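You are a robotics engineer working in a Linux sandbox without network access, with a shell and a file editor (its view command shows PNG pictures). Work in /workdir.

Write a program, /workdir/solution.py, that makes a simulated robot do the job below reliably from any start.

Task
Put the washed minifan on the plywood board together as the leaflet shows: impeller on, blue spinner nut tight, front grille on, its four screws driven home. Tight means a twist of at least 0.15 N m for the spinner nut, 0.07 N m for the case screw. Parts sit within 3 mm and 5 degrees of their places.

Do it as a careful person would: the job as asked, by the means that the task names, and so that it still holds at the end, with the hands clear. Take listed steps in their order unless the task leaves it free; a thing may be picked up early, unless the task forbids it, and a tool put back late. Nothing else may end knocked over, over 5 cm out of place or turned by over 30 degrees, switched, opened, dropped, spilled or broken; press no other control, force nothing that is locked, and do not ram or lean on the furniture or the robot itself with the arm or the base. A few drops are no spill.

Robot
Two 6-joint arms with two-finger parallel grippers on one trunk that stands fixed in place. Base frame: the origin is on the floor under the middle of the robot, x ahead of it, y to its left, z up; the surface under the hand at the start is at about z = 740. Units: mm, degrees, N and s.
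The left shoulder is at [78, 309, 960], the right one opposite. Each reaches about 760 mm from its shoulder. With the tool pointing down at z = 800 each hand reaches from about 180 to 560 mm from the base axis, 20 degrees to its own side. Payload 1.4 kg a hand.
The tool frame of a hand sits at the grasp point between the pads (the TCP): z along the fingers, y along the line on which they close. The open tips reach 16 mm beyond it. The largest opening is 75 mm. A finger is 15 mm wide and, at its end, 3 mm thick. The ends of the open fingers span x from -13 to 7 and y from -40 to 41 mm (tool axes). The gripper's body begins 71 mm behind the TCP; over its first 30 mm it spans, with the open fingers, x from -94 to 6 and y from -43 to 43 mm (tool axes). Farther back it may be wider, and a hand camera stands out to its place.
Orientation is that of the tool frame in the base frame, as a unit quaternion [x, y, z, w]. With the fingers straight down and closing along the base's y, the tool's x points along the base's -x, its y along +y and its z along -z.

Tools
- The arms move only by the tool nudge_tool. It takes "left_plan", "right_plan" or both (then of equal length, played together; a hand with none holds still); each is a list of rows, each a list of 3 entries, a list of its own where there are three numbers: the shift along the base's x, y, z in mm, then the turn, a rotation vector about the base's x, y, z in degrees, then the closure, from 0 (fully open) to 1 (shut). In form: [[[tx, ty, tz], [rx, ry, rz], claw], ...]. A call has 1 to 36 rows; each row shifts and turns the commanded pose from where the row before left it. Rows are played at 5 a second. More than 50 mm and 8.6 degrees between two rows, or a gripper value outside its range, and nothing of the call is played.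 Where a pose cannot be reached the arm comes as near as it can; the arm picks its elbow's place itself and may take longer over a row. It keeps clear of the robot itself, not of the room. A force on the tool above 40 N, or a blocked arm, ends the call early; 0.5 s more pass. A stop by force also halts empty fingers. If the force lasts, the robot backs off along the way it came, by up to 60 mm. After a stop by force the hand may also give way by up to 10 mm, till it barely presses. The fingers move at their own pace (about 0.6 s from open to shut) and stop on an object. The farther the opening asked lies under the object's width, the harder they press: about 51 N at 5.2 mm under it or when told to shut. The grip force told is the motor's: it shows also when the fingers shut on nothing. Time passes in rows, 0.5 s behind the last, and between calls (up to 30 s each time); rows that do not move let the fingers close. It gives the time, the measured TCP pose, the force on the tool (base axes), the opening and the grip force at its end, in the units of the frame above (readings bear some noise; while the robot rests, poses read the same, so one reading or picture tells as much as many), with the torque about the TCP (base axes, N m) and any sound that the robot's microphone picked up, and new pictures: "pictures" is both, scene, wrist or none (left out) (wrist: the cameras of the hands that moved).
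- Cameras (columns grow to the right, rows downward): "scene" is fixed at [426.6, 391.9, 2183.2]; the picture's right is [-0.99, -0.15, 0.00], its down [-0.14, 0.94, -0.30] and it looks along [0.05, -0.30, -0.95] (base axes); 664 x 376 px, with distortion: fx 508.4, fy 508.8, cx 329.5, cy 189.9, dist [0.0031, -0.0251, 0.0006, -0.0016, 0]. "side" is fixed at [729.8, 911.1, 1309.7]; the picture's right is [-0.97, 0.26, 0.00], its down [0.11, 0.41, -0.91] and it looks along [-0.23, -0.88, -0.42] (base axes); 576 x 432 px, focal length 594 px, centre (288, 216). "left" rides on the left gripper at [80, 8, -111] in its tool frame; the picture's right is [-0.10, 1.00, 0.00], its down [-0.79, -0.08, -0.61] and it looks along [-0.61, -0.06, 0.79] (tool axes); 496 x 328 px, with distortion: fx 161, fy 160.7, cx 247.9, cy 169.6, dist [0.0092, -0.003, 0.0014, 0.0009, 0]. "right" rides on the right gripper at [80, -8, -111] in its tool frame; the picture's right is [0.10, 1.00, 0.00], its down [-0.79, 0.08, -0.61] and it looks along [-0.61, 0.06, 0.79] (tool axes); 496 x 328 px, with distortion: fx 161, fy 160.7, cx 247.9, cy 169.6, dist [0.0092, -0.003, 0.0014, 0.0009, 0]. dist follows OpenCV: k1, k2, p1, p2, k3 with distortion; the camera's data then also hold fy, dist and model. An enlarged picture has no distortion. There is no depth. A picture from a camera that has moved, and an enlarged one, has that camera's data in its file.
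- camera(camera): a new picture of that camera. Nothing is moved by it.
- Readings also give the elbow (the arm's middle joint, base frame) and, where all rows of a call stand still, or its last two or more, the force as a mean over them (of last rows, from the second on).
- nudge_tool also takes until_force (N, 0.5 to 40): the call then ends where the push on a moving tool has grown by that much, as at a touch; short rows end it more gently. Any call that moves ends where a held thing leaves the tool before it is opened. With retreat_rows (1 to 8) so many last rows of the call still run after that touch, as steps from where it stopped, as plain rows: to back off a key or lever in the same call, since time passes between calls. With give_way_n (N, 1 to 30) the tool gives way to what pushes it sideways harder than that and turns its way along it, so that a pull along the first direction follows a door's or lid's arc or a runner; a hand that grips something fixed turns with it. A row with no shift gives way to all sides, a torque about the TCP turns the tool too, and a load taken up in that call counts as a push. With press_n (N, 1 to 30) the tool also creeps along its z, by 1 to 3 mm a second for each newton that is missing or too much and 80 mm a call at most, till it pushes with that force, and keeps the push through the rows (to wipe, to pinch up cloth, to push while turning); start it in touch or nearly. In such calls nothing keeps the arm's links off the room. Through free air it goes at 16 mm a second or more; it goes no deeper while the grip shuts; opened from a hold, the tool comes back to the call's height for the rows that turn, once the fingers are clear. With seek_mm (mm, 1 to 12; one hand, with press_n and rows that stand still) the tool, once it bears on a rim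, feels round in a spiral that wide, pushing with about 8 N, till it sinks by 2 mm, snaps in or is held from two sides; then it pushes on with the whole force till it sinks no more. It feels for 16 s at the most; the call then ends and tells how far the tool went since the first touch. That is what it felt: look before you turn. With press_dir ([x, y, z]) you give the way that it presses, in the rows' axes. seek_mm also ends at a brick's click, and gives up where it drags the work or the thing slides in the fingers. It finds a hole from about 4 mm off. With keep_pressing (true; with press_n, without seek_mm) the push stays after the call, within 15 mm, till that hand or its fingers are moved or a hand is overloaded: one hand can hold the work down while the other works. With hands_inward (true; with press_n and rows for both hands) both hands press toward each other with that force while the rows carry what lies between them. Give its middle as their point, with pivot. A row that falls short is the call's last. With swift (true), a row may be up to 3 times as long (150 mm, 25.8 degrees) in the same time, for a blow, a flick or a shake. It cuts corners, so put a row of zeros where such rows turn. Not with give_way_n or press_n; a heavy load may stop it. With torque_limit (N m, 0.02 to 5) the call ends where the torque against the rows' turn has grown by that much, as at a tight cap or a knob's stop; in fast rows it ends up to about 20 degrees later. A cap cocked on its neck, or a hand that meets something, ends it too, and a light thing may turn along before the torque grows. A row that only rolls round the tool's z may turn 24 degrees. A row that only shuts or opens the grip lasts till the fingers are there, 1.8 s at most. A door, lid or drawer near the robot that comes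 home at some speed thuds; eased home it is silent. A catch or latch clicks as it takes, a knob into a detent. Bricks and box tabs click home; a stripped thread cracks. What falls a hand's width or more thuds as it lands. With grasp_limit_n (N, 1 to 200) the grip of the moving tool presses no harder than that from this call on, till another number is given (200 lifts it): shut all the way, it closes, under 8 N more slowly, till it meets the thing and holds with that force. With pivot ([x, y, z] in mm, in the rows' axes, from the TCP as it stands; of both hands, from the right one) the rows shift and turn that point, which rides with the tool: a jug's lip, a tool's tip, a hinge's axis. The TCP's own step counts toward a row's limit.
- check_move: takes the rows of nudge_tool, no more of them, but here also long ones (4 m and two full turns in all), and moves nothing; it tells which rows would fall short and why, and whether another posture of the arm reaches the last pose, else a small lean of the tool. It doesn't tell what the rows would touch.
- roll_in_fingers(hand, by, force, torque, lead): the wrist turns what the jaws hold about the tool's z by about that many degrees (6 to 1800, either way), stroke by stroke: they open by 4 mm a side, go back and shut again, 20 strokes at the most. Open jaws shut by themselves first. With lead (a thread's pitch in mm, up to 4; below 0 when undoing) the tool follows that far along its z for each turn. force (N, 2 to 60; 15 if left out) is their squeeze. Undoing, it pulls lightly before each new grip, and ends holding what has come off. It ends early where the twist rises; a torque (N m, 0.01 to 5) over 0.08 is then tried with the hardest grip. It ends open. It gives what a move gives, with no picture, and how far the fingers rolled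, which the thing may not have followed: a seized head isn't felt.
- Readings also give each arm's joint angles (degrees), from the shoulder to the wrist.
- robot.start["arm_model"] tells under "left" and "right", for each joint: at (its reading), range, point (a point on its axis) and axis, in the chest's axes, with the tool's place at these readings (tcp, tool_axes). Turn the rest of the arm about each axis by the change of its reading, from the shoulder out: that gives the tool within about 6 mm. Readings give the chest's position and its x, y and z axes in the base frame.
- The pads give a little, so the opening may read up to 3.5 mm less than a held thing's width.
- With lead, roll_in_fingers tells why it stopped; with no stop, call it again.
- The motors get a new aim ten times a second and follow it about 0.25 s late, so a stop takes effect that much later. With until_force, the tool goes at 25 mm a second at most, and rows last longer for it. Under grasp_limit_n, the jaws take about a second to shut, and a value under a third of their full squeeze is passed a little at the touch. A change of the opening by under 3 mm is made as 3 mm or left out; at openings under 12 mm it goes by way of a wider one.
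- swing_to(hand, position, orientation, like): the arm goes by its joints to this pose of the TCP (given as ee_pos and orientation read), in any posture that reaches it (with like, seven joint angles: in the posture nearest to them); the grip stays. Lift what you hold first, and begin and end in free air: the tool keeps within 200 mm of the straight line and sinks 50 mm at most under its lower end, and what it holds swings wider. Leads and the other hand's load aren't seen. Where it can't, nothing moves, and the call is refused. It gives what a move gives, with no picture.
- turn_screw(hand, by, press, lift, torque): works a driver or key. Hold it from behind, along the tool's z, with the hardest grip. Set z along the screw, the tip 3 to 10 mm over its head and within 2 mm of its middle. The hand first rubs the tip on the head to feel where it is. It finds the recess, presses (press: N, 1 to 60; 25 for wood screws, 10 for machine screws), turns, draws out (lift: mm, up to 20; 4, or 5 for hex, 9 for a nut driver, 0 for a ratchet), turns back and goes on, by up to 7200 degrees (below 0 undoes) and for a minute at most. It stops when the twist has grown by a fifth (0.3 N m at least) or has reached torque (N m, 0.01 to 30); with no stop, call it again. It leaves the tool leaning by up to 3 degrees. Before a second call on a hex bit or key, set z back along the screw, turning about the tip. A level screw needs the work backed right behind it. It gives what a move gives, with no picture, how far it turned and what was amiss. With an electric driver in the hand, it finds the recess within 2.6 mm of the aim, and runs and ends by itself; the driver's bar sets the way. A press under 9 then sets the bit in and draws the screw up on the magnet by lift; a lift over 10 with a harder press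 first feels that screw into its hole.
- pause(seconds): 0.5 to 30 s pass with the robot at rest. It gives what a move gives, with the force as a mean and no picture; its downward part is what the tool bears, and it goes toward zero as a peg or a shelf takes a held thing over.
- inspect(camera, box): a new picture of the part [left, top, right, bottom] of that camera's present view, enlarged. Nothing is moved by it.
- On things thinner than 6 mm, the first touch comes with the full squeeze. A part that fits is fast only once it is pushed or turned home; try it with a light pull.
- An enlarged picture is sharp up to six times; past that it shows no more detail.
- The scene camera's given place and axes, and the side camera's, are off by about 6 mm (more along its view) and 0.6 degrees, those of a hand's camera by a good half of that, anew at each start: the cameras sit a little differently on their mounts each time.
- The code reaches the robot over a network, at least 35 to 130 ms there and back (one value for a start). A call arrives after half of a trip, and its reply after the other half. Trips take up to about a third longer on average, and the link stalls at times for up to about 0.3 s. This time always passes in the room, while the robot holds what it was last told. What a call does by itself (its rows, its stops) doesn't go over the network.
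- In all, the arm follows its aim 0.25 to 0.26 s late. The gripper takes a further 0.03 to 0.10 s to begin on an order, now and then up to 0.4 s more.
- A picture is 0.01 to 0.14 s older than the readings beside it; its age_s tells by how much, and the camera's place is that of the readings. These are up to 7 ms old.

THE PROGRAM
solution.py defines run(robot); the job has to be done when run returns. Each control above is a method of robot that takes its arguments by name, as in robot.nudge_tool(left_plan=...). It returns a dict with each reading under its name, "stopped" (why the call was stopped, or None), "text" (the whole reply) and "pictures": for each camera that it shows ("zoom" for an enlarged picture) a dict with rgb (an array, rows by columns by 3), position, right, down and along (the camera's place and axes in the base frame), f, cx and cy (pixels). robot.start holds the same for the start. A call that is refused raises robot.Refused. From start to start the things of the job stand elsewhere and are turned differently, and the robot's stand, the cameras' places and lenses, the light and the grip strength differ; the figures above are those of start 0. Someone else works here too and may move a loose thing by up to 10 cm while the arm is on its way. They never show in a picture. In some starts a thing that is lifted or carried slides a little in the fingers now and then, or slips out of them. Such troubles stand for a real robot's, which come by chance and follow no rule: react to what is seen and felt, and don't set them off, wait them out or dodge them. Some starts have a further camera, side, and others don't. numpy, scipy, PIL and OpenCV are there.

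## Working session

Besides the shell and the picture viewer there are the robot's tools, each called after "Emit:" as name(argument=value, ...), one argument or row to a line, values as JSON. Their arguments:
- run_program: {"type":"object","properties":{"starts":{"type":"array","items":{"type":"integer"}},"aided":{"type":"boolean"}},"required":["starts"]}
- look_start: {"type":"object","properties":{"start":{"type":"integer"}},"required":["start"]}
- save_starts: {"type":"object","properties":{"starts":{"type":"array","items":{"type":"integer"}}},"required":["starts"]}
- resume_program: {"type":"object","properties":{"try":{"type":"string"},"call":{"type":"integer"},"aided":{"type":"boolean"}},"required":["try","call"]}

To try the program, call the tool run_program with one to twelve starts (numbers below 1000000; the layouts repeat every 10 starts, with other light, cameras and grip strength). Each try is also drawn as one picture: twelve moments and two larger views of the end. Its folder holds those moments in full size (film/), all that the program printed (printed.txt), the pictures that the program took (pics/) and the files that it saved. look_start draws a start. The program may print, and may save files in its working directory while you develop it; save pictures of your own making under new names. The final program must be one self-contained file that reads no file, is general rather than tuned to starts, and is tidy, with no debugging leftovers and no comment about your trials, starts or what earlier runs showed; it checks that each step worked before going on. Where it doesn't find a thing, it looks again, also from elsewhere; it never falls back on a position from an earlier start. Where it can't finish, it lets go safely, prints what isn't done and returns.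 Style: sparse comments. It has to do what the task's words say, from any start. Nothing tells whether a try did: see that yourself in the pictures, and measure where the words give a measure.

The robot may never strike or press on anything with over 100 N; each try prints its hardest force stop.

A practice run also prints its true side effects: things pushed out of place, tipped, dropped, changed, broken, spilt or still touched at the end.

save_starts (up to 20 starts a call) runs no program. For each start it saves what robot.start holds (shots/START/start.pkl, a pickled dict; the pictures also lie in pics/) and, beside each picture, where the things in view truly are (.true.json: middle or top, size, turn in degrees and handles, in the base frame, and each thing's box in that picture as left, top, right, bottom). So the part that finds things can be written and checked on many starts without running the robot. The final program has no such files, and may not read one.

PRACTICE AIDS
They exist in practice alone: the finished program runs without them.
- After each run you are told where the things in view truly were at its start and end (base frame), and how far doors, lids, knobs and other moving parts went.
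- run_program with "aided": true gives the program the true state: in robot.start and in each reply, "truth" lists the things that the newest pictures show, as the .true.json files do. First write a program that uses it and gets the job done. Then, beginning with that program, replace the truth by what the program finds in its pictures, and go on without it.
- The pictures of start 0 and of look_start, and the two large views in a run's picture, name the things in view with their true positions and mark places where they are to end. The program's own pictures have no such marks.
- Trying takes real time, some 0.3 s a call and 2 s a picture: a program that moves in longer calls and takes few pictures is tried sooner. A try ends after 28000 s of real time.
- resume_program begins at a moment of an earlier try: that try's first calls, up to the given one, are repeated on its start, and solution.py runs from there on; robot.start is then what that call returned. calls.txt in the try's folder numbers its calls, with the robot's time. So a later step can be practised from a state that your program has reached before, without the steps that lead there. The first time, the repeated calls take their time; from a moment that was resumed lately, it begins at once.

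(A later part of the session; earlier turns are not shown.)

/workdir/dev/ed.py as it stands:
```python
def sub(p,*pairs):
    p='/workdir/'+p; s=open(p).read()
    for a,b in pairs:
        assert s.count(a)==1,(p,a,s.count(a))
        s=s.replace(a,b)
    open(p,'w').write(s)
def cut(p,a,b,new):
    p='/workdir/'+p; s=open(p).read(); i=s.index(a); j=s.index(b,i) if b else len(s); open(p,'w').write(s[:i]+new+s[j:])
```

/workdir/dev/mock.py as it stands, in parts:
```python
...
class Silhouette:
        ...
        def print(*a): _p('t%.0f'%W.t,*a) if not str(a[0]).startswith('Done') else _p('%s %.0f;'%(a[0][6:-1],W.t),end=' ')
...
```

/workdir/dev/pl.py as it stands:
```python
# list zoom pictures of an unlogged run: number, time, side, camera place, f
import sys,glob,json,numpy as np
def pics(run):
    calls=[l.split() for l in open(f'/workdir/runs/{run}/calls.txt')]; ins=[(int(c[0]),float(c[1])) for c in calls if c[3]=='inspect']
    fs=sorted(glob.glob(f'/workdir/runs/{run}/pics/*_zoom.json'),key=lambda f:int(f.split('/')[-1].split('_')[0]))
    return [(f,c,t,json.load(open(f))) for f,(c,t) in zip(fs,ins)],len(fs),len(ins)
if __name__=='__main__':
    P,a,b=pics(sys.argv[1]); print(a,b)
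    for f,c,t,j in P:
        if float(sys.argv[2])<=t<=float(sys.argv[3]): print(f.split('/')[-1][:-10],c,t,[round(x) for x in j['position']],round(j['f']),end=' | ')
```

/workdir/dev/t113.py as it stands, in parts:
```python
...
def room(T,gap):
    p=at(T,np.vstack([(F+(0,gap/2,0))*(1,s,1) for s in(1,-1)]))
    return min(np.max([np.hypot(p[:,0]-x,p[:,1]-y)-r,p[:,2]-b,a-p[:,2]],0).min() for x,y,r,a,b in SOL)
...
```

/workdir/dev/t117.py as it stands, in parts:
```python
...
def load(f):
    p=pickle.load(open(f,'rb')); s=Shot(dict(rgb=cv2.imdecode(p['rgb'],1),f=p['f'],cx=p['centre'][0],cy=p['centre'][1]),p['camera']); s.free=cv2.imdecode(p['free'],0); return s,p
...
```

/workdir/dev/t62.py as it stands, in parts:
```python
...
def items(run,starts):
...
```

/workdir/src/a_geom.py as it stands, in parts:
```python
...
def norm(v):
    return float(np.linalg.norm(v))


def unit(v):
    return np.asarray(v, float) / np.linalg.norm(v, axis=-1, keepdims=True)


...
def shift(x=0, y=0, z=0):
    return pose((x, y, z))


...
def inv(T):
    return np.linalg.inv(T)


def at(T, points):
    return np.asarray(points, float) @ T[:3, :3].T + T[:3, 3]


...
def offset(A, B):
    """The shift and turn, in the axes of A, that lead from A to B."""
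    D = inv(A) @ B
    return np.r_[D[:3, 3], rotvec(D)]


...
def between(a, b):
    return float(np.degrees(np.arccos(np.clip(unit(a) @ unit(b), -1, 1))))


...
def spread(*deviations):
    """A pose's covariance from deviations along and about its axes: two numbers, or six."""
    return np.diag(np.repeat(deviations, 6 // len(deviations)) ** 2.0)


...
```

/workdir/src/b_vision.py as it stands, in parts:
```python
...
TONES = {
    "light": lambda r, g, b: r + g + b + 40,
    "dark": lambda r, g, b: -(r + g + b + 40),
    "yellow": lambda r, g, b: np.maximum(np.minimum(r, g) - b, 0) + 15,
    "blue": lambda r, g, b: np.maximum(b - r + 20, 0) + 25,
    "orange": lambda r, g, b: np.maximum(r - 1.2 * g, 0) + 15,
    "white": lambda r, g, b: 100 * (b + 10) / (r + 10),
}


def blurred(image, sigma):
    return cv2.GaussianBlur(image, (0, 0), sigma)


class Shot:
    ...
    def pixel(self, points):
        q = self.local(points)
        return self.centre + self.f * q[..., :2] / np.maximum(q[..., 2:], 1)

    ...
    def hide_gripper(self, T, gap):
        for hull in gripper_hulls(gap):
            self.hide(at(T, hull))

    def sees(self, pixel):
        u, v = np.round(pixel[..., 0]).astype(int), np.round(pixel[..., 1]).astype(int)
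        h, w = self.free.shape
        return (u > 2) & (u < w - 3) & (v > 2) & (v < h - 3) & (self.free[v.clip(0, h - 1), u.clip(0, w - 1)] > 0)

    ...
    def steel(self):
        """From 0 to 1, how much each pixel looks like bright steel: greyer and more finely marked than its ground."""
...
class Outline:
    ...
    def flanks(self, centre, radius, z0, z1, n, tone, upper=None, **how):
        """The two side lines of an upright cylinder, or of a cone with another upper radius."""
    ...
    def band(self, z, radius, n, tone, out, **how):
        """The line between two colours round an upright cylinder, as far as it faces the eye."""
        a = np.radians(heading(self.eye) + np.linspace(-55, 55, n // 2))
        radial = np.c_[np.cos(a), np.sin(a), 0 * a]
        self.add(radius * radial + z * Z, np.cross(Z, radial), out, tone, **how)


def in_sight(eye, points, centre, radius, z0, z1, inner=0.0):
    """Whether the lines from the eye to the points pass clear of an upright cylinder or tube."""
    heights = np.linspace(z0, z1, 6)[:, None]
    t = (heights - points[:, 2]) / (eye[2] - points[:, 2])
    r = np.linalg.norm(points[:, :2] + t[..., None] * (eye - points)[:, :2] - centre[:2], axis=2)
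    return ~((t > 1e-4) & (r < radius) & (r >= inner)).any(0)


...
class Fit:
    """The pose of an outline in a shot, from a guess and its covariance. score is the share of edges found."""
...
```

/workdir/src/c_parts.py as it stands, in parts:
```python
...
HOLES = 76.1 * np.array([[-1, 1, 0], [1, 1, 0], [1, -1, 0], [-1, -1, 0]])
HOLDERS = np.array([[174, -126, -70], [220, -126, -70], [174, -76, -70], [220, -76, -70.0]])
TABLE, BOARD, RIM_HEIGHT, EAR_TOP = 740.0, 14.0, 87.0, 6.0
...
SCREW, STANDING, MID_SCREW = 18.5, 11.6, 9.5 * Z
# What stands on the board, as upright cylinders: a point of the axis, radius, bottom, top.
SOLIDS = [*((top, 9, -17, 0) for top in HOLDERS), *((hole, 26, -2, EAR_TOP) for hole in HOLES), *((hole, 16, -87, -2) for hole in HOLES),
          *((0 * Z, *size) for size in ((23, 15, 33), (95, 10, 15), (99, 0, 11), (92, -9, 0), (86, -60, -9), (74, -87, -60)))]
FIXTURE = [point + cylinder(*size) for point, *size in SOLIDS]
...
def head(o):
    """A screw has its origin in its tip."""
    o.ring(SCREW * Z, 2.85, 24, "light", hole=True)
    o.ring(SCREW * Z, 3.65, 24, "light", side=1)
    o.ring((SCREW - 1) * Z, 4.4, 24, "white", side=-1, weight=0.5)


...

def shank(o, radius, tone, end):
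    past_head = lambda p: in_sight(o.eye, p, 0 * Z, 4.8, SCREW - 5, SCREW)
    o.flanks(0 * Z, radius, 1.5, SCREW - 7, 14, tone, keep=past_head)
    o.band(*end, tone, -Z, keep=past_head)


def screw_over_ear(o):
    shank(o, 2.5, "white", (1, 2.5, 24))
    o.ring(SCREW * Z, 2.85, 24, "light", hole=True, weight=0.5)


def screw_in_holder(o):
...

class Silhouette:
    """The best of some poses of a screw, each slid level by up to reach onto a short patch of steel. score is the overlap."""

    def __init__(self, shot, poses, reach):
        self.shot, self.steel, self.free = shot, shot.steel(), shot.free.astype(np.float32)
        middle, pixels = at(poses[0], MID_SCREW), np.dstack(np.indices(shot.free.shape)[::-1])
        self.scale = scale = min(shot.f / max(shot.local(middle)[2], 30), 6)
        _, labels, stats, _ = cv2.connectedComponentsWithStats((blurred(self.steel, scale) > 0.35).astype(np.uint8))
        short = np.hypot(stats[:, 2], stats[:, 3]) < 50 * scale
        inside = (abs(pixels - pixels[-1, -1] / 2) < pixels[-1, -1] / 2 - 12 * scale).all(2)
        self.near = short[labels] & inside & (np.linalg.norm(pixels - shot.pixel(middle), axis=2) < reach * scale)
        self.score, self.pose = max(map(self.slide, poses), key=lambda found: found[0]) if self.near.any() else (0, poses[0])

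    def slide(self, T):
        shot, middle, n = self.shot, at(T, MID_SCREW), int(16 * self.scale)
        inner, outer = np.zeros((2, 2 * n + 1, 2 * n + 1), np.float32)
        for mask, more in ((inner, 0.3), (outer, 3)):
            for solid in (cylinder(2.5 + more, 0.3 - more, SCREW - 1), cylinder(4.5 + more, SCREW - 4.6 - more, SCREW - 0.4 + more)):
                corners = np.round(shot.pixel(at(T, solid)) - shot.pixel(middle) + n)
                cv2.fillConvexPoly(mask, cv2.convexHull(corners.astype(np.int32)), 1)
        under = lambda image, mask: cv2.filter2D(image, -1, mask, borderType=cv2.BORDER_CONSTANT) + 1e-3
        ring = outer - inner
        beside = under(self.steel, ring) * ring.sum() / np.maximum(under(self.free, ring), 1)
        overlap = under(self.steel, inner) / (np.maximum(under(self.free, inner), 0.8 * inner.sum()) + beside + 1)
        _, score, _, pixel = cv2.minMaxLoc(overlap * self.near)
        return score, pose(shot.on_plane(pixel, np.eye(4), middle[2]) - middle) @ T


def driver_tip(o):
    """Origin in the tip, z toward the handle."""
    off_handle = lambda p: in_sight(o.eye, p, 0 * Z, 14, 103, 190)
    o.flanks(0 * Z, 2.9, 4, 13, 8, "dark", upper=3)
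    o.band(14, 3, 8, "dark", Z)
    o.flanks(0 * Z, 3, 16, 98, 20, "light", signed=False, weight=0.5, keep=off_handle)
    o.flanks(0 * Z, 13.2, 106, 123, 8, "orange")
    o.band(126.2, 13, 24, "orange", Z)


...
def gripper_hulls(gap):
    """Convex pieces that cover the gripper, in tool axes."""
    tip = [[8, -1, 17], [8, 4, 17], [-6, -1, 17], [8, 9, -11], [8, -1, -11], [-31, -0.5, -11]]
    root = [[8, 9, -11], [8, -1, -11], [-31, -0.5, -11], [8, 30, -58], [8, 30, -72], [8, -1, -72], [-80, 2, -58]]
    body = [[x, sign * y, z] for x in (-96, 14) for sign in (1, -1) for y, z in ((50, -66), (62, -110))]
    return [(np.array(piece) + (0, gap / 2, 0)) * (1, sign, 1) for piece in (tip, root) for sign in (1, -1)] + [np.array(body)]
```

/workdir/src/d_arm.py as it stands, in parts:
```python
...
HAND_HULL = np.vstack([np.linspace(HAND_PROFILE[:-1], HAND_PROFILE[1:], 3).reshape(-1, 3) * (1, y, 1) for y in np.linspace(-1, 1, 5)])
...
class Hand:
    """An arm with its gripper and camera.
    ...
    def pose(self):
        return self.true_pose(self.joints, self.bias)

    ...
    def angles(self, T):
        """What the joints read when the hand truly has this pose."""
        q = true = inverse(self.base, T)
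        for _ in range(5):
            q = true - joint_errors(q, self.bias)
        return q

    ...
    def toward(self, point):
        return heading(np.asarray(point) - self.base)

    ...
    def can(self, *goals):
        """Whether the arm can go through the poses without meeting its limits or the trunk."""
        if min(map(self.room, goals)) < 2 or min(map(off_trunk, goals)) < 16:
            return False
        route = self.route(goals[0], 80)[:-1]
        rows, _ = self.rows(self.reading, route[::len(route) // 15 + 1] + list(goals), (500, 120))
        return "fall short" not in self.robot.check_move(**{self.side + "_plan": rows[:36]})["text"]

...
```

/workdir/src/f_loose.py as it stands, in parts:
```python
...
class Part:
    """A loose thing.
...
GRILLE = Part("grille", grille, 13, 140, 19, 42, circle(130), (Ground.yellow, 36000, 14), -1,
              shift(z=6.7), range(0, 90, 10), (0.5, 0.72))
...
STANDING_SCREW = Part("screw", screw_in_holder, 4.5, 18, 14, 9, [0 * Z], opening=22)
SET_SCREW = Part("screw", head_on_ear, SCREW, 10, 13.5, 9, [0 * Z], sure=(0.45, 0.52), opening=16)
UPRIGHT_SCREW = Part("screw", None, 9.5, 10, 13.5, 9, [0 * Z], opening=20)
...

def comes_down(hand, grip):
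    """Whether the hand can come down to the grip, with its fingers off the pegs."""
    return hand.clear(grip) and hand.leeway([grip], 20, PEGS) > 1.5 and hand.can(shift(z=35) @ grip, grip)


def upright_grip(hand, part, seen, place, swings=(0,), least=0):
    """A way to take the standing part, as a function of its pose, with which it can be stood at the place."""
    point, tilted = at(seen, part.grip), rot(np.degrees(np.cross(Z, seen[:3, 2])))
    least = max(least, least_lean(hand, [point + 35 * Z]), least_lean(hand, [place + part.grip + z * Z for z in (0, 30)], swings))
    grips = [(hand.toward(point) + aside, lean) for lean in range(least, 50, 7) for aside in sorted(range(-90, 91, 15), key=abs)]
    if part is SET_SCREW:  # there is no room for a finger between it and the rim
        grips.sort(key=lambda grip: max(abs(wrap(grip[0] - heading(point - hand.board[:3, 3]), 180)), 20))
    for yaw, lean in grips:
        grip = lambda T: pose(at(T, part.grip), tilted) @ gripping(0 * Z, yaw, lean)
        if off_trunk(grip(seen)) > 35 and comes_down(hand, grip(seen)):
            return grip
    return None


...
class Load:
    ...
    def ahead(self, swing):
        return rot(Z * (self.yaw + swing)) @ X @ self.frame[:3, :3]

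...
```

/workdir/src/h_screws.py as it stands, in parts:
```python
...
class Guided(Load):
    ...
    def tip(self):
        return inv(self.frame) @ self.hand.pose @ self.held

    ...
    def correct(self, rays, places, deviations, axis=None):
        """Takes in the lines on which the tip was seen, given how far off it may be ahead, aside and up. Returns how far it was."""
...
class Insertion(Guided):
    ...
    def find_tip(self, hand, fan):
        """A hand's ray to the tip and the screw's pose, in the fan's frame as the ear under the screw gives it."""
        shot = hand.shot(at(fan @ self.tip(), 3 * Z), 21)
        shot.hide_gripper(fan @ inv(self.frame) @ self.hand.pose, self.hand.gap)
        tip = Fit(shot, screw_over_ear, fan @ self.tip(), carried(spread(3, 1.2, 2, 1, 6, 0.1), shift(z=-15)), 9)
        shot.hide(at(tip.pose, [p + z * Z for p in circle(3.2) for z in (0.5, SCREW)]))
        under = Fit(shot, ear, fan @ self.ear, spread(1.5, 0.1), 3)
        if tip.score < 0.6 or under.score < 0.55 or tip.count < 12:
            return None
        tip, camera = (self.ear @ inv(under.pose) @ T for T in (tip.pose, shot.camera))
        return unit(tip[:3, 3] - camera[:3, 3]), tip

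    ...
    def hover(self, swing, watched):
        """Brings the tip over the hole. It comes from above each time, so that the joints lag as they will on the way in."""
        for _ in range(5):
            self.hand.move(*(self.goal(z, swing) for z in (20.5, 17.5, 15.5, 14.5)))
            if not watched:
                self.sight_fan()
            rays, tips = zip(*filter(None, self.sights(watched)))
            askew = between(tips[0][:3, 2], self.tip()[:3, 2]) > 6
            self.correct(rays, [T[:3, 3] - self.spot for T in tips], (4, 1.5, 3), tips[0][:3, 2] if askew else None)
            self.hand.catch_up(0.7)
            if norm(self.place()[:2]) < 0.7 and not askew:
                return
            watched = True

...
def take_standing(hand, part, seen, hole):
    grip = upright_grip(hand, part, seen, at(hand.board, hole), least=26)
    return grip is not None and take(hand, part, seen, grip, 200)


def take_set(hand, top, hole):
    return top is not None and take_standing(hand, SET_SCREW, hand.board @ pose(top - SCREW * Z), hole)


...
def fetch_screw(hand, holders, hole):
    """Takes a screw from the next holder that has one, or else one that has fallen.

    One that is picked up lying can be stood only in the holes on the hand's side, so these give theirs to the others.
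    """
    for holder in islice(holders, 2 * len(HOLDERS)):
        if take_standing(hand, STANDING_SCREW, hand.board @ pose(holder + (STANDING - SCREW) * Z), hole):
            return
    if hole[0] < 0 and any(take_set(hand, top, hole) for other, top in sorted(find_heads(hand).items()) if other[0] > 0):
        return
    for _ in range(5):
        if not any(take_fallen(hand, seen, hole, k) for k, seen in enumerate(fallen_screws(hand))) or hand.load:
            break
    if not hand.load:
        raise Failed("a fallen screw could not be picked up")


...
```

```bash
cd /workdir; cat > dev/t120.py <<'EOF'
exec(open('dev/t117.py').read().split("S=[]")[0])
name=sys.argv[1]; F=sorted(sum((glob.glob('runs/%s_*/f*_%s.pkl'%(r,name)) for r in sys.argv[2:]),[])); F=F[::max(len(F)//1100,1)]; R=[]
for f in F:
    r=[]
    for clamp in(0,.4):
        TONES['white']=lambda r,g,b:100*np.maximum((b+10)/(r+10),clamp)
        sh,p=load(f); fit=Fit(sh,globals()[name],p['guess'],p['doubt'],p['tries']); r.append(fit)
    c=at(r[0].pose,SCREW*Z); d=at(r[1].pose,SCREW*Z)-c; ray=unit(c-sh.camera[:3,3])
    R.append([r[0].score,r[1].score,norm(d-(d@ray)*ray),p['meta']['side']=='left'])
R=np.array(R); pickle.dump((F,R),open('/tmp/%s.pkl'%name,'wb'))
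for side in(0,1):
    r=R[R[:,3]==side]
    for a,b in((0,.35),(.35,.45),(.45,.52),(.52,.6),(.6,.7),(.7,1)):
        k=(r[:,0]>=a)&(r[:,0]<b)
        if k.any(): print(name,'RL'[side],a,b,k.sum(),'dscore',np.percentile(100*(r[k,1]-r[k,0]),[1,10,50,90,99]),'moved>1:',(r[k,2]>1).sum())
EOF
ls -d runs/0[34]* | cut -c6-8 | uniq | while read r; do echo -n "$r:$(ls runs/${r}_*/ | grep -c head_on_ear) "; done; echo; export OMP_NUM_THREADS=1; time (python3 dev/t120.py head_on_ear 037 038 039 051 052 > /tmp/a.txt & python3 dev/t120.py screw_in_holder 039 051 052 > /tmp/b.txt; wait); cat /tmp/a.txt /tmp/b.txt
```

```text
030:102 031:50 032:0 033:544 034:380 035:0 036:0 037:289 038:2397 039:2477 040:0 041:0 042:0 043:0 044:0 045:0 046:0 047:0 048:0 049:0 
head_on_ear R 0 0.35 53 dscore [-3.   4.6 12.3 18.4 20.3] moved>1: 53
head_on_ear R 0.35 0.45 13 dscore [-13.  -12.8 -10.6  -1.9   0.5] moved>1: 4
head_on_ear R 0.45 0.52 31 dscore [-21.9 -20.3  -6.2   1.9   6.3] moved>1: 1
head_on_ear R 0.52 0.6 62 dscore [-25.5 -13.7  -6.2  -0.8   3.7] moved>1: 2
head_on_ear R 0.6 0.7 87 dscore [-15.7  -9.   -4.6  -1.6   6.2] moved>1: 0
head_on_ear R 0.7 1 120 dscore [-9.8 -7.3 -3.2  0.6  2.5] moved>1: 0
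head_on_ear L 0.45 0.52 8 dscore [-8.4 -8.  -3.2  0.   0.1] moved>1: 0
head_on_ear L 0.52 0.6 52 dscore [-13.9  -7.5  -3.1   1.7   4.2] moved>1: 0
head_on_ear L 0.6 0.7 466 dscore [-12.5  -9.4  -4.8  -0.7   2.2] moved>1: 0
head_on_ear L 0.7 1 373 dscore [-12.7  -9.2  -4.5  -1.6   0.6] moved>1: 0
screw_in_holder R 0 0.35 1 dscore [1.1 1.1 1.1 1.1 1.1] moved>1: 0
screw_in_holder R 0.35 0.45 28 dscore [-0. -0.  0.  0.  0.] moved>1: 0
screw_in_holder R 0.45 0.52 82 dscore [-1.2 -0.3  0.   0.1  0.6] moved>1: 0
screw_in_holder R 0.52 0.6 12 dscore [-1.8 -0.7 -0.2  0.   0. ] moved>1: 0
screw_in_holder R 0.6 0.7 44 dscore [-0.7 -0.   0.   0.2  0.6] moved>1: 0
screw_in_holder R 0.7 1 187 dscore [-1.1 -0.1  0.   0.1  0.5] moved>1: 0
real	2m55.639s
user	3m47.489s
sys	0m2.617s
```

```bash
cd /workdir; python3 - <<'EOF'
exec(open('dev/ed.py').read())
sub('src/b_vision.py',('''    "white": lambda r, g, b: 100 * (b + 10) / (r + 10),
''','''    "white": lambda r, g, b: 100 * (b + 10) / (r + 10),
    "steel": lambda r, g, b: np.maximum(100 * (b + 10) / (r + 10), 40),
'''))
sub('src/c_parts.py',('''def shank(o, radius, tone, end):
    past_head = lambda p: in_sight(o.eye, p, 0 * Z, 4.8, SCREW - 5, SCREW)
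    o.flanks(0 * Z, radius, 1.5, SCREW - 7, 14, tone, keep=past_head)
    o.band(*end, tone, -Z, keep=past_head)


def screw_over_ear(o):
    shank(o, 2.5, "white", (1, 2.5, 24))
''','''def screw_over_ear(o):
    past_head = lambda p: in_sight(o.eye, p, 0 * Z, 4.8, SCREW - 5, SCREW)
    o.flanks(0 * Z, 2.5, 1.5, SCREW - 7, 14, "steel", keep=past_head)
    o.band(1, 2.5, 24, "steel", -Z, keep=past_head)
'''))
sub('src/h_screws.py',('tip.score < 0.6 or under','tip.score < 0.65 or under'))
EOF
grep -n "shank" src/*.py; awk '/DROPPED screw/{f=1} f' runs/052_start128/log.txt | awk '/stray_grips/{f=1} f' | sed -e 's/array//g' -e 's/  */ /g' -e 's/ M \[.*gap/ gap/' | cut -c1-170 | head -22; awk '/DROPPED screw/{f=1} f' runs/052_start121/log.txt | grep -E "^ +s[0-9]+.*\[\(" | sed -e 's/array//g' -e 's/  */ /g' | cut -c1-170; for n in 126 127; do awk '/DROPPED screw/{f=1} f' runs/052_start$n/log.txt | grep -E "^ +s[0-9]+.*\[\(" | sed -e 's/array//g' -e 's/  */ /g' | cut -c1-170 | head -5; done; awk '/take_fallen t470/{f=1} f' runs/052_start123/log.txt | grep -E ">> (find_tip|landed|feel_in|correct)" | sed -e 's/array//g' -e 's/  */ /g' | cut -c1-190 | head -24
```

```text
>> stray_grips 0 28 [(0, 32, 20), (-15, 15, 23), (0, 15, 20), (15, 15, 23)]
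#376 travel t428.7 r at [ 167.88 -133.14 37.65] err [0.05 1.72 1.4 ] [0.05 0.34 0.17] F [-0.8 -0.6 -0.5] gap 23.2 0.0 
#377 move_screw t431.0 r at [ 158.64 -114.78 -36.07] err [0.63 0.7 0.03] [-0.07 -0. -0.16] F [0. 0.8 1. ] gap 23.2 0.1 
 s204_14 score 0.68 [ 157.76 -107.35 -83.21] z 0.1 hd 128 moved [ 1.35 -1.13 0. ] [(([-3.73, -3. , -1.28]), 80)] 0.1s
#379 seize t432.4 r at [ 157.44 -109.11 -49.6 ] err [0.46 0.32 0.97] [-0.19 -0.03 -0.16] F [-1.6 -0.7 0.6] gap 23.2 0.1 
#380 lower t433.9 r at [ 158.07 -107.11 -56.12] err [-3.56 -0.43 7.84] [-0.49 0.65 -0.12] F [-14.5 -4.9 26. ] gap 22.4 0.0 
>> seize t434 screw False 22.4 None
#381 move_screw t436.7 r at [ 168.41 -132.62 35.45] err [ 0.05 1.02 -0.8 ] [0.08 0.57 0.05] F [-0.4 0. -2. ] gap 23.2 0.0 
>> move_screw t437 False TRUE [(([ 162.49, -108.08, -84.48]), 80)]
>> take_fallen t437 False False [ 157.84 -109.12 -83.22] 0.1
#384 travel t440.0 r at [ 109.24 -176.08 152.12] err [ 0.94 -1.79 1.1 ] [ 0.22 -0.35 -0.14] F [-1. -2. -0.5] gap 75.0 0.1 
 f205_grille score 0.80 n 273 off [-1.38 -0.89 -0.86 -0.05 0.16 -0.01] 0.2s
 s206_80 score 0.00 [ -21.4 -250. -97.21] z 0.1 hd 0 moved [0. 0. 0.] [] 0.0s
 s207_80 score 0.00 [ -21.4 -170. -97.21] z 0.1 hd 0 moved [0. 0. 0.] [] 0.0s
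 s208_80 score 0.41 [-68.74 -93.37 -83.27] z 0.1 hd -150 moved [29.44 37.22 -0.01] [] 0.7s
 s209_80 score 0.00 [ 58.6 -250. -97.21] z 0.1 hd 0 moved [0. 0. 0.] [] 0.0s
 s210_80 score 0.00 [ 58.6 -170. -97.21] z 0.1 hd 0 moved [0. 0. 0.] [] 0.0s
 s211_80 score 0.37 [ 91.76 -85.85 -83.16] z 0.1 hd 45 moved [-19.3 -27.28 0.01] [] 0.7s
 s212_80 score 0.28 [ 161.19 -214.24 -96.99] z 0.1 hd -165 moved [ 11.16 -40.8 -0. ] [] 0.6s
 s213_80 score 0.78 [ 155.23 -106.36 -96.82] z 0.1 hd 135 moved [ 35.77 -55.21 0. ] [(([-5.59, -4.29, 12.22]), 80)] 0.6s
 s214_80 score 0.73 [ 156.65 -108.7 -83.31] z 0.1 hd 135 moved [-25.98 -0.71 0. ] [(([-2.96, -4.77, -1.3 ]), 80)] 0.6s
 s215_16 score 0.73 [ 157.06 -109.02 -83.22] z 0.1 hd 135 moved [-4.14 -0.58 0. ] [(([-2.45, -4.68, -1.39]), 80)] 0.6s
 s168_80 score 0.41 [ 155.87 -145.58 -83.41] z 0.1 hd -90 moved [-32.35 75.75 -0. ] [(([-6.01, 10.93, -0.62]), 80)] 0.6s
 s170_80 score 0.42 [ 227.71 -119.14 -83.18] z 0.1 hd -45 moved [50.53 8.46 -0. ] [(([-1.8 , 7.27, 15.28]), 0)] 0.6s
 s171_80 score 0.41 [ 229.68 -120.94 -83.36] z 0.1 hd 105 moved [-10.21 63.28 0. ] [(([ 0.87, 7.46, 15.45]), 0)] 0.6s
 s190_80 score 0.30 [230.61 -67.87 -83.63] z 0.1 hd 90 moved [-22.91 74.33 0. ] [(([-0.34, 8.65, 15.86]), 0)] 0.7s
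 s156_80 score 0.41 [ 183.18 -130.26 -83. ] z 0.1 hd -105 moved [ -3.69 -77.06 -0.01] [(([ 4.94, 4.6 , 15.1 ]), 0)] 0.7s
 s159_80 score 0.50 [209.9 -73.63 -77.21] z 1.0 hd -54 moved [ 66.39 -43.37 5.71] [(([-8. , -2.83, 16.55]), 0)] 0.7s
 s160_80 score 0.63 [209.67 -72.57 -77.47] z 1.0 hd -54 moved [ -8.79 -19.33 5.71] [(([-9.08, -2.72, 16.81]), 0)] 0.7s
 s162_80 score 0.30 [ 228.6 -129.61 -83.23] z 0.1 hd 60 moved [31.51 31.97 0. ] [(([ 4.03, 5.09, 15.42]), 0)] 0.6s
 s165_16 score 0.63 [209.54 -72.72 -77.5 ] z 1.0 hd -54 moved [ 0.57 -1.29 5.71] [(([-8.97, -2.89, 16.84]), 0)] 0.7s
 s169_80 score 0.49 [ 184.5 -125.44 -82.9 ] z 0.1 hd -75 moved [ 6.58 -79.51 -0.01] [(([ 0.12, 6.06, 15.2 ]), 0)] 0.6s
 s172_80 score 0.47 [ 184.29 -127.09 -83.17] z 0.1 hd 75 moved [23.29 -1.04 0. ] [(([ 1.68, 5.48, 15.46]), 0)] 0.6s
 s173_80 score 0.61 [211.05 -63.33 -77.91] z -1.0 hd -90 moved [ 1.38 -23.4 5.21] [(([-14.3 , -0.91, 17.46]), 0)] 0.6s
 s175_80 score 0.35 [ 229.73 -128.31 -83.28] z 0.1 hd 60 moved [29.99 32.9 0. ] [(([ 3.23, 5.43, 15.72]), 0)] 0.7s
 s176_80 score 0.51 [212.59 -63.22 -78.17] z -1.0 hd -90 moved [19.39 52.96 5.21] [(([-14.05, 0.63, 17.73]), 0)] 0.6s
>> find_tip left (([ 0.78, 0.15, -0.61]), ([ 2.69, -1.57, 12.49]), ([-0.13, 0.07, 0.99])) arm [ 1.13 0.9 15.55] TRUE [(([ 2.65, -9.36, 18. ]), -70.0, 12)]
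>> find_tip left (([ 0.26, 0.63, -0.73]), ([ 1.8 , -0.13, 11.4 ]), ([ 0.03, -0.01, 1. ])) arm [ 1.13 0.9 15.55] TRUE [(([ 2.65, -9.36, 18. ]), -70.0, 12)]
>> correct 3.33 [ 1.39 -1.58 13.34] [15.74 -0.21 22.92] [-0.94 0.12 -0.32]
>> find_tip left (([ 0.78, 0.15, -0.61]), ([ 1.4 , -1.31, 13.21]), ([-0.07, 0.03, 1. ])) arm [ 0.95 -0.32 14.1 ] TRUE [(([ 1.65, -9.45, 18. ]), -69.0, 15)]
>> find_tip left (([ 0.26, 0.63, -0.73]), ([ 0.53, 0.4 , 11.86]), ([ 0.12, -0.06, 0.99])) arm [ 0.95 -0.32 14.1 ] TRUE [(([ 1.65, -9.45, 18. ]), -69.0, 15)]
>> correct 1.44 [-0. -1.4 14.09] [15.76 1.15 23.39] [-0.94 0.12 -0.32]
>> find_tip left (([ 0.78, 0.16, -0.61]), ([-0.54, 0.4 , 14.81]), ([-0.06, 0.03, 1. ])) arm [-0.27 0.48 14.29] TRUE [(([ 1.48, -7.46, 19. ]), -69.0, 15)]
>> find_tip left (([ 0.26, 0.64, -0.73]), ([-0.44, 0.91, 13.94]), ([ 0.14, -0.07, 0.99])) arm [-0.27 0.48 14.29] TRUE [(([ 1.48, -7.46, 19. ]), -69.0, 15)]
>> correct 0.52 [-0.58 0.38 14.69] [15.32 1.42 23.5 ] [-0.94 0.12 -0.32]
>> landed [-2.01 0.13 1.64] [-2. -0.2 2. ] [(([ 0.48, -7.54, 6. ]), -68.0, 16)]
>> feel_in t514 [-2.66 0.18 1.88] [-0.4 -0.6 0.9]
>> find_tip left (([ 0.78, 0.15, -0.61]), ([-0.55, -0.74, 15.37]), ([-0.05, 0.03, 1. ])) arm [-1.13 -1.17 13.91] TRUE [(([ 2.56, -8.37, 18. ]), -69.0, 15)]
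>> find_tip left (([ 0.26, 0.63, -0.73]), ([ 0.45, -0.97, 12.42]), ([ 0.12, -0.05, 0.99])) arm [-1.13 -1.17 13.91] TRUE [(([ 2.56, -8.37, 18. ]), -69.0, 15)]
>> correct 1.55 [ 0.41 -1.12 13.79] [15.8 0.75 22.18] [-0.94 0.12 -0.32]
>> find_tip left (([ 0.78, 0.16, -0.61]), ([-0.68, 0.99, 16.94]), ([-0.05, 0.02, 1. ])) arm [-0.16 -0.03 15.21] TRUE [(([ 3.38, -6.29, 20. ]), -70.0, 14)]
>> find_tip left (([ 0.26, 0.63, -0.73]), ([-0.04, 0.04, 13.87]), ([ 0.14, -0.06, 0.99])) arm [-0.16 -0.03 15.21] TRUE [(([ 3.38, -6.29, 20. ]), -70.0, 14)]
>> correct 0.62 [ 0.22 0.43 15.09] [15.9 0.16 22.04] [-0.94 0.12 -0.32]
>> landed [-1.71 0.19 1.43] [-2.1 -0.9 3.9] [(([ 1.48, -7.46, 6. ]), -69.0, 15)]
>> feel_in t540 [-2.09 0.29 1.54] [-1.9 -2.7 3.9]
>> find_tip left (([ 0.78, 0.16, -0.61]), ([ 0.21, 0.17, 14.91]), ([-0.04, 0.03, 1. ])) arm [ 0.39 0.35 14.42] TRUE [(([ 1.48, -7.46, 19. ]), -70.0, 13)]
>> find_tip left (([ 0.26, 0.64, -0.72]), ([ 0.88, 0.54, 13.85]), ([ 0.12, -0.05, 0.99])) arm [ 0.39 0.35 14.42] TRUE [(([ 1.48, -7.46, 19. ]), -70.0, 13)]
>> correct 0.39 [ 0.75 0.22 14.37] [16.06 0.12 21.69] [-0.94 0.12 -0.32]
>> find_tip left (([ 0.78, 0.16, -0.61]), ([-0. , 0.51, 16.17]), ([-0.05, 0.03, 1. ])) arm [-0.08 -0.37 14.79] TRUE [(([ 2.47, -7.37, 19. ]), -70.0, 13)]
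>> find_tip left (([ 0.26, 0.64, -0.73]), ([ 0.81, -0.1 , 13.49]), ([ 0.12, -0.05, 0.99])) arm [-0.08 -0.37 14.79] TRUE [(([ 2.47, -7.37, 19. ]), -70.0, 13)]
```

```bash
cd /workdir; awk '/DROPPED screw/{f=1} f' runs/052_start128/log.txt | grep -E "lower t4|seize t4.* r at" | sed -e 's/  */ /g' | cut -c1-200; python3 dev/pl.py 052_start128 428 464; grep -n "s168_80\|s169_80\|s167_80" runs/052_start121/log.txt | cut -c1-150; cat > dev/t121.py <<'EOF'
exec(open('dev/t117.py').read().split("S=[]")[0])
ims=[]
for f in sys.argv[1:]:
    sh,p=load(glob.glob(f+'*')[0]); im=sh.rgb.astype(np.uint8)[...,::-1].copy()
    cv2.drawContours(im,cv2.findContours(1-sh.free,cv2.RETR_LIST,cv2.CHAIN_APPROX_SIMPLE)[0],-1,(255,255,0),1); ims.append(cv2.resize(im,(496,328)))
    if '121' in f: ims.append(cv2.resize(cv2.cvtColor(np.uint8(255*sh.steel()),cv2.COLOR_GRAY2BGR),(496,328)))
while len(ims)%3: ims.append(ims[0]*0)
cv2.imwrite('v/a.png',np.vstack([np.hstack(ims[k:k+3]) for k in range(0,len(ims),3)]))
EOF
awk '/DROPPED screw/{f=1} f' runs/052_start121/log.txt | grep -E "^ +s[0-9]+" | head -9 | cut -c1-100; python3 dev/t121.py runs/052_start128/s204 runs/052_start126/f154 runs/052_start127/f167 runs/052_start121/s167
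```

```text
#379 seize t432.4 r at [ 157.44 -109.11 -49.6 ] err [0.46 0.32 0.97] [-0.19 -0.03 -0.16] F [-1.6 -0.7 0.6] M [-0.08, 0.0, -0.02] gap 23.2 0.1 
#380 lower t433.9 r at [ 158.07 -107.11 -56.12] err [-3.56 -0.43 7.84] [-0.49 0.65 -0.12] F [-14.5 -4.9 26. ] M [0.97, -2.5, 0.02] gap 22.4 0.0 
#406 seize t459.4 r at [ 158.16 -109.07 -50.21] err [-0.27 0.22 0.33] [-0.17 -0.12 0.09] F [0.3 0.6 0.3] M [0.01, 0.01, 0.0] gap 23.2 0.0 
#407 lower t460.8 r at [ 158.73 -106.72 -56.62] err [-3.98 -0.72 7.3 ] [-0.48 0.45 0.14] F [-12.6 -3.7 27. ] M [0.99, -2.44, 0.03] gap 22.2 0.0 
210 210
419 378 431.1 [208, -76, 891] 454 | 424 382 436.8 [189, -72, 963] 158 | 427 385 440.1 [250, -87, 1101] 312 | 428 386 440.4 [250, -87, 1101] 965 | 429 387 440.6 [250, -87, 1101] 947 | 430 388 440.7 [250, -87, 1101] 947 | 431 389 441.5 [250, -87, 1101] 947 | 432 390 441.7 [250, -87, 1101] 931 | 433 391 441.8 [250, -87, 1101] 854 | 434 392 442.6 [250, -87, 1101] 715 | 435 393 443.4 [250, -87, 1101] 706 | 436 394 444.1 [250, -87, 1101] 637 | 437 395 444.9 [250, -87, 1101] 607 | 438 396 445.6 [250, -87, 1101] 600 | 439 397 446.3 [250, -87, 1101] 158 | 442 400 449.4 [271, -259, 990] 286 | 443 401 449.7 [271, -259, 990] 705 | 448 405 458.0 [208, -78, 890] 457 | 452 409 463.8 [189, -75, 962] 158 | 403:    s167_80 score 0.38 [ 186.23 -124.28  -83.16] z 0.1 hd -90 moved [ 20.3  -15.97  -0.  ] [] 0.7s
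404:    s168_80 score 0.41 [ 155.87 -145.58  -83.41] z 0.1 hd -90 moved [-32.35  75.75  -0.  ] [(array([-6.01, 10.93, -0.62]), 80)] 0.6s
405:    s169_80 score 0.24 [187.16 -69.92 -83.4 ] z 0.1 hd -105 moved [-57.02  56.01  -0.  ] [] 0.6s
    s157_20 score 0.36 [ 75.59 -75.17   9.79] z 0.1 hd -45 moved [ 0.06 -1.28 -0.  ] [] 0.7s
    s159_20 score 0.37 [ 78.26 -70.79   9.8 ] z 0.1 hd -75 moved [ 1.4  -6.24 -0.  ] [] 0.6s
    s161_20 score 0.37 [ 76.09 -75.02   9.79] z 0.1 hd -60 moved [-0.17 -1.75 -0.  ] [] 0.6s
    s164_80 score 0.43 [ 95.49 -81.   -83.08] z 0.1 hd -90 moved [ 59.1  -37.95  -0.  ] [] 0.6s
    s165_80 score 0.44 [ 95.95 -77.42 -83.24] z 0.1 hd 75 moved [ 3.31 14.28  0.  ] [] 0.6s
    s166_80 score 0.28 [ 95.14 -68.65 -83.4 ] z 0.1 hd -75 moved [-47.84  63.86  -0.  ] [] 0.6s
    s167_80 score 0.38 [ 186.23 -124.28  -83.16] z 0.1 hd -90 moved [ 20.3  -15.97  -0.  ] [] 0.7s
    s168_80 score 0.41 [ 155.87 -145.58  -83.41] z 0.1 hd -90 moved [-32.35  75.75  -0.  ] [(array([
    s169_80 score 0.24 [187.16 -69.92 -83.4 ] z 0.1 hd -105 moved [-57.02  56.01  -0.  ] [] 0.6s
```

View /workdir/v/a.png

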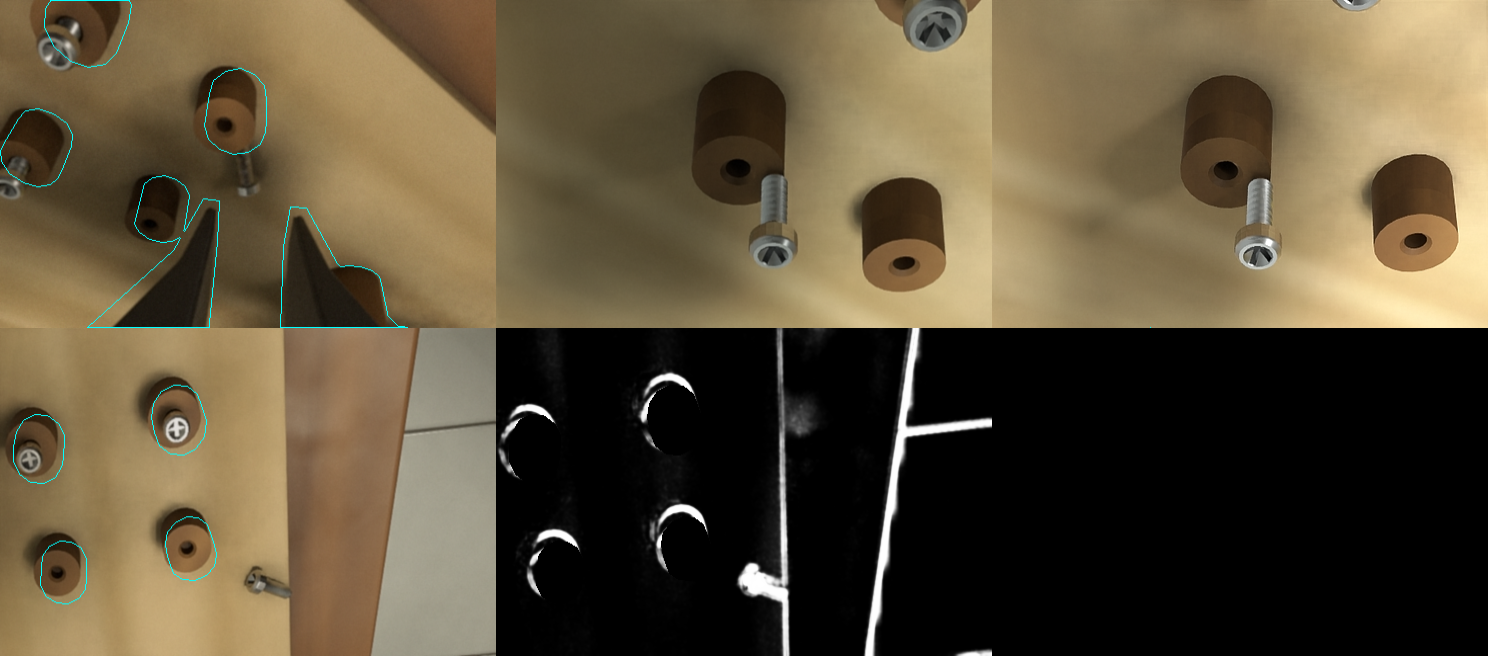

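```bash
cd /workdir; cat > dev/t122.py <<'EOF'
exec(open('dev/t117.py').read().split("S=[]")[0])
def perched(o):
    head(o)
    o.flanks(0*Z,2.5,1.5,SCREW-7,14,'white',keep=lambda p: in_sight(o.eye, p, 0 * Z, 4.8, SCREW - 5, SCREW)); o.band(1,2.5,24,'white',-Z)
out={}
for f in sorted(glob.glob('runs/05[12]_*/f*_screw_in_holder.pkl')):
    sh,p=load(f)
    if p['score']>.55 or p['doubt'][0,0]<20: continue
    r=[]
    for m in(perched,screw_over_ear):
        fit=Fit(sh,m,p['guess']@shift(z=SCREW-STANDING),spread(5,5,2.5,.5,.5,1),3); r.append(fit.score); out.setdefault(m.__name__,[]).append(fit.score)
    if max(r)>.55: print(f[5:-20],np.array(r)*100,offset(p['guess'],fit.pose)[:3],fit.count)
for k,v in out.items(): print(k,len(v),np.percentile(v,[10,50,90])*100)
EOF
cat > dev/t123.py <<'EOF'
exec(open('dev/t117.py').read().split("S=[]")[0])
src=open('src/c_parts.py').read(); a=src.index('class Silhouette'); b=src.index('def driver_tip')
new=src[a:b].replace('class Silhouette','class Sil2').replace("(blurred(self.steel, scale) > 0.35).astype(np.uint8))","cv2.morphologyEx(np.uint8(blurred(self.steel, scale) > 0.35), cv2.MORPH_OPEN, np.ones((int(%s * scale) + 1,) * 2)))"%sys.argv[1]); exec(new)
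F=sorted(glob.glob('runs/05[012]_*/s*_80.pkl')); R=[]
for i,f in enumerate(F):
    sh,p=load(f); loose=[np.array(t['centre']) for t in p['true'] or [] if t['centre'][2]<770]
    here=[c for c in loose if sh.sees(sh.pixel(c)) and (abs(sh.pixel(c)-(248,164))<(210,125)).all()]
    if not here and i%14: continue
    r=[bool(here)]
    for C in(Silhouette,Sil2):
        s=C(sh,p['poses'],p['reach']); hit=any(norm(sh.pixel(at(s.pose,MID_SCREW))-sh.pixel(c))<12*s.scale for c in loose); r+=[s.score>.5 and hit,s.score>.5 and not hit]
    R.append(r)
R=np.array(R); print(sys.argv[1],len(R),'with screw',R[:,0].sum(),'old hits/false',R[:,1:3].sum(0),'new',R[:,3:].sum(0))
EOF
export OMP_NUM_THREADS=1; time ((python3 dev/t122.py; timeout 400 python3 dev/t123.py 2.5) > /tmp/a.txt 2>&1 & timeout 400 python3 dev/t123.py 3.2 > /tmp/b.txt 2>&1; wait); cat /tmp/a.txt /tmp/b.txt
```

```text
052_start124/f144 [58.8 73.8] [-5.  -2.4  7.2] 58
052_start126/f154 [78.4 79.9] [-4.8 -3.5  7.6] 58
052_start127/f167 [76.6 74.4] [-4.3  0.1  7.3] 58
perched 81 [16.8 21.3 29.4]
screw_over_ear 81 [11.8 31.  38.6]
2.5 173 with screw 85 old hits/false [71 14] new [71 15]
3.2 173 with screw 85 old hits/false [71 14] new [72 25]
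real	3m49.667s
user	7m13.655s
sys	0m2.253s
```

```bash
cd /workdir; python3 - <<'EOF'
exec(open('dev/ed.py').read())
sub('src/f_loose.py',('''SET_SCREW = Part(''','''PERCHED_SCREW = Part("screw", shank, 9.5, 18, 14, 9, [0 * Z], opening=22)
SET_SCREW = Part('''),
('''    grips = [(hand.toward(point) + aside, lean) for lean in range(least, 50, 7) for aside in sorted(range(-90, 91, 15), key=abs)]
''','''    leans = np.arange(least, 50 + 0.6 * between(seen[:3, 2], Z), 7)
    grips = [(hand.toward(point) + aside, lean) for lean in leans for aside in sorted(range(-90, 91, 15), key=abs)]
'''))
sub('src/h_screws.py',('''    if hole[0] < 0 and any(take_set(''','''    if any(take_standing(hand, PERCHED_SCREW, hand.board @ pose(holder), hole) for holder in HOLDERS):
        return
    if hole[0] < 0 and any(take_set('''),
('''            askew = between(tips[0][:3, 2], self.tip()[:3, 2]) > 6
            self.correct(rays, [T[:3, 3] - self.spot for T in tips], (4, 1.5, 3), tips[0][:3, 2] if askew else None)
''','''            axis = tips[np.argmin(abs(np.dot(rays, self.ahead(swing))))][:3, 2]
            askew = between(axis, self.tip()[:3, 2]) > 6
            self.correct(rays, [T[:3, 3] - self.spot for T in tips], (4, 1.5, 3), axis if askew else None)
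'''))
sub('src/c_parts.py',('''[8, -1, -72], [-80, 2, -58]]''','''[8, -1, -72], [-80, 2, -58], [-68, 34, -46]]'''),
('''SOLIDS = [*((top, 9, -17, 0) for top in HOLDERS), *((hole, 26, -2, EAR_TOP) for hole in HOLES), *((hole, 16, -87, -2) for hole in HOLES),
''','''SOLIDS = [*((top, 9, -17, 0) for top in HOLDERS), *((hole, *size) for size in ((26, -2, EAR_TOP), (16, -87, -2)) for hole in HOLES),
'''))
EOF
sed -i 's/screw_over_ear/shank/g' src/*.py dev/mock.py; grep -n "shank" src/*.py | cut -c1-140
cat > dev/t124.py <<'EOF'
# grips on the leaning grille that lay out of reach; masks with the new root point
exec(open('dev/t117.py').read().split("S=[]")[0])
for n in(125,130):
    f=sorted(glob.glob('runs/052_start%d/f*_grille.pkl'%n))[-9:]; p=max((pickle.load(open(x,'rb')) for x in f),key=lambda p:p['score']); m=p['meta']
    h=Hand.__new__(Hand); h.__dict__.update(base=m['base'],bias=m['bias'],board=m['board'],fan=cage,load=None); h.can=lambda *g:min(map(h.room,g))>2 and min(map(off_trunk,g))>16
    g=upright_grip(h,GRILLE,p['pose'],h.board[:3,3]); T=g and g(p['pose'])
    print(n,g and (between(T[:3,2],-p['pose'][:3,2]),between(T[:3,2],-Z),h.room(T),h.room(pose(35*p['pose'][:3,2])@T),h.angles(T),at(inv(p['pose'])@T,HAND_HULL)[:,2].min()))
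ims=[]
for f in('runs/052_start128/s204_14.pkl','runs/051_start110/f058_grille.pkl',glob.glob('runs/052_start128/drop_*')[0]):
    sh,p=load(f); im=sh.rgb.astype(np.uint8)[...,::-1].copy(); cv2.drawContours(im,cv2.findContours(1-sh.free,cv2.RETR_LIST,cv2.CHAIN_APPROX_SIMPLE)[0],-1,(255,255,0),1)
    sh.free[:]=1; sh.hide_gripper(p['meta']['hand'],p['meta']['gap']); cv2.drawContours(im,cv2.findContours(1-sh.free,cv2.RETR_LIST,cv2.CHAIN_APPROX_SIMPLE)[0],-1,(0,0,255),1); ims.append(cv2.resize(im,(496,328)))
cv2.imwrite('v/a.png',np.hstack(ims))
EOF
python3 dev/t124.py
```

```text
src/c_parts.py:107:def shank(o):
src/f_loose.py:30:PERCHED_SCREW = Part("screw", shank, 9.5, 18, 14, 9, [0 * Z], opening=22)
src/h_screws.py:65:        tip = Fit(shot, shank, fan @ self.tip(), carried(spread(3, 1.2, 2, 1, 6, 0.1), shift(z=-15)), 9)
125 (51.29431862731211, 46.37121973515938, np.float64(19.378665015200106), np.float64(8.496102773208548), array([-16.7,  69. ,  41.1,  29.4, -19.8, -11.7]), np.float64(28.697363864056612))
130 (62.48753781681979, 56.71206675586007, np.float64(19.375389842600292), np.float64(-16.40936059067135), array([-18.6,  71.2,  41.1,  19.8, -36.1,  -7.1]), np.float64(-3.6176273715538727))
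```

View /workdir/v/a.png

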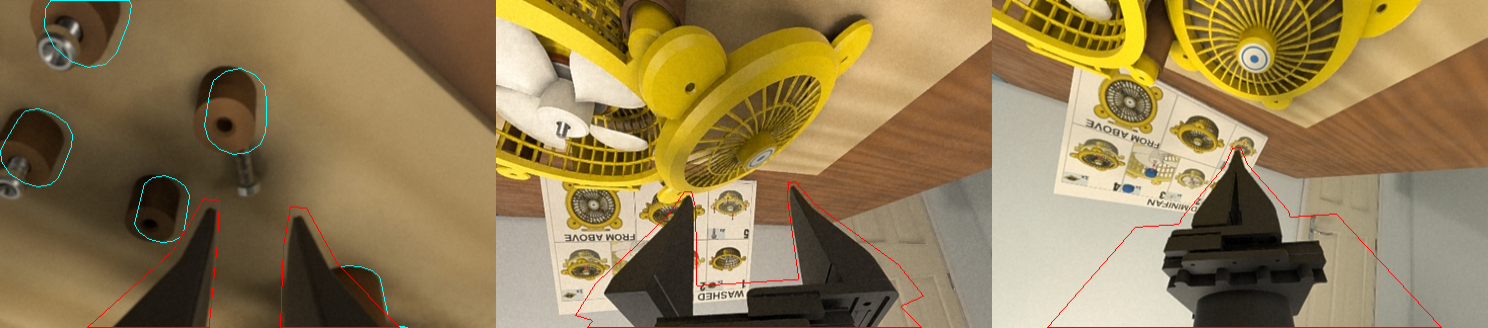

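```bash
cd /workdir; python3 - <<'EOF'
exec(open('dev/ed.py').read())
sub('src/f_loose.py',('def comes_down(hand, grip):','def comes_down(hand, grip, up=Z):'),('hand.can(shift(z=35) @ grip, grip)','hand.can(pose(35 * up) @ grip, grip)'),
('''> 35 and comes_down(hand, grip(seen)):''','''> 35 and comes_down(hand, grip(seen), seen[:3, 2]):'''))
EOF
python3 dev/t124.py; export OMP_NUM_THREADS=1; (timeout 400 python3 dev/mock.py "range(3,5)" 2>&1 | tail -8) > /tmp/a.txt & (timeout 400 python3 dev/mock.py "range(5,7)" "slip=.2,catch=.05,blind=.02" 2>&1 | tail -8) > /tmp/b.txt; wait; cut -c1-260 /tmp/a.txt /tmp/b.txt; python3 dev/names.py | tail -1; diff -r old/src_042 src | grep -c '^[<>]'
```

```text
125 (51.29431862731211, 46.37121973515938, np.float64(19.378665015200106), np.float64(8.496102773208548), array([-16.7,  69. ,  41.1,  29.4, -19.8, -11.7]), np.float64(28.697363864056612))
130 None
== start 3
board in reach 51; impeller on 90; spinner nut tight 294; grille on 329; screws in 483; screws driven home 1836; left hand empty 1836; left hand clear 1837; right hand empty 1854; board back 1923; screwdriver back 1929; right hand clear 1933; 
  sim 1933 s, 1355 calls, 294 pics, cpu 34 board [-1.4  1.   0.   0.   0.  -0. ] driver [-0.  -1.4 -1. ] [-41.0, -11.0, 0.0, -80.0, -8.5, -8.5, -8.5, -8.5]
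== start 4
board in reach 43; impeller on 84; spinner nut tight 289; grille on 325; screws in 496; screws driven home 1807; left hand empty 1807; left hand clear 1809; right hand empty 1822; board back 1885; screwdriver back 1892; right hand clear 1895; 
  sim 1895 s, 1332 calls, 290 pics, cpu 33 board [-0.1 -0.   0.   0.   0.   0.1] driver [-0.  -0.1 -0.4] [-41.0, -11.0, 0.0, -80.0, -8.5, -8.5, -8.5, -8.5]
t2189    !! released in the air screwdriver [232.8  38.4  74.2]
board back 2251; screwdriver back 2257; right hand clear 2261; 
  sim 2261 s, 1695 calls, 463 pics, cpu 44 board [-0.1 -0.   0.   0.   0.   0.1] driver [-0.  -0.1 -0.3] [-41.0, -11.0, 0.0, -80.0, -8.5, -8.5, -8.5, -8.5]
== start 6
board in reach 45; impeller on 84; spinner nut tight 289; grille on 324; t1202 Not done: screws in (1 of the screws could not be stood in the holes).
t1202 Not done: screws driven home.
left hand empty 1202; left hand clear 1204; right hand empty 1204; board back 1230; screwdriver back 1230; right hand clear 1235; 
  sim 1235 s, 1384 calls, 751 pics, cpu 40 board [-1.5  1.2  0.   0.   0.  -0.1] driver [-0.  -1.5 -0.8] [-41.0, -11.0, 0.0, -80.0, -84.6, -4.2, -4.2, -4.2]
longest line 137
205
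```

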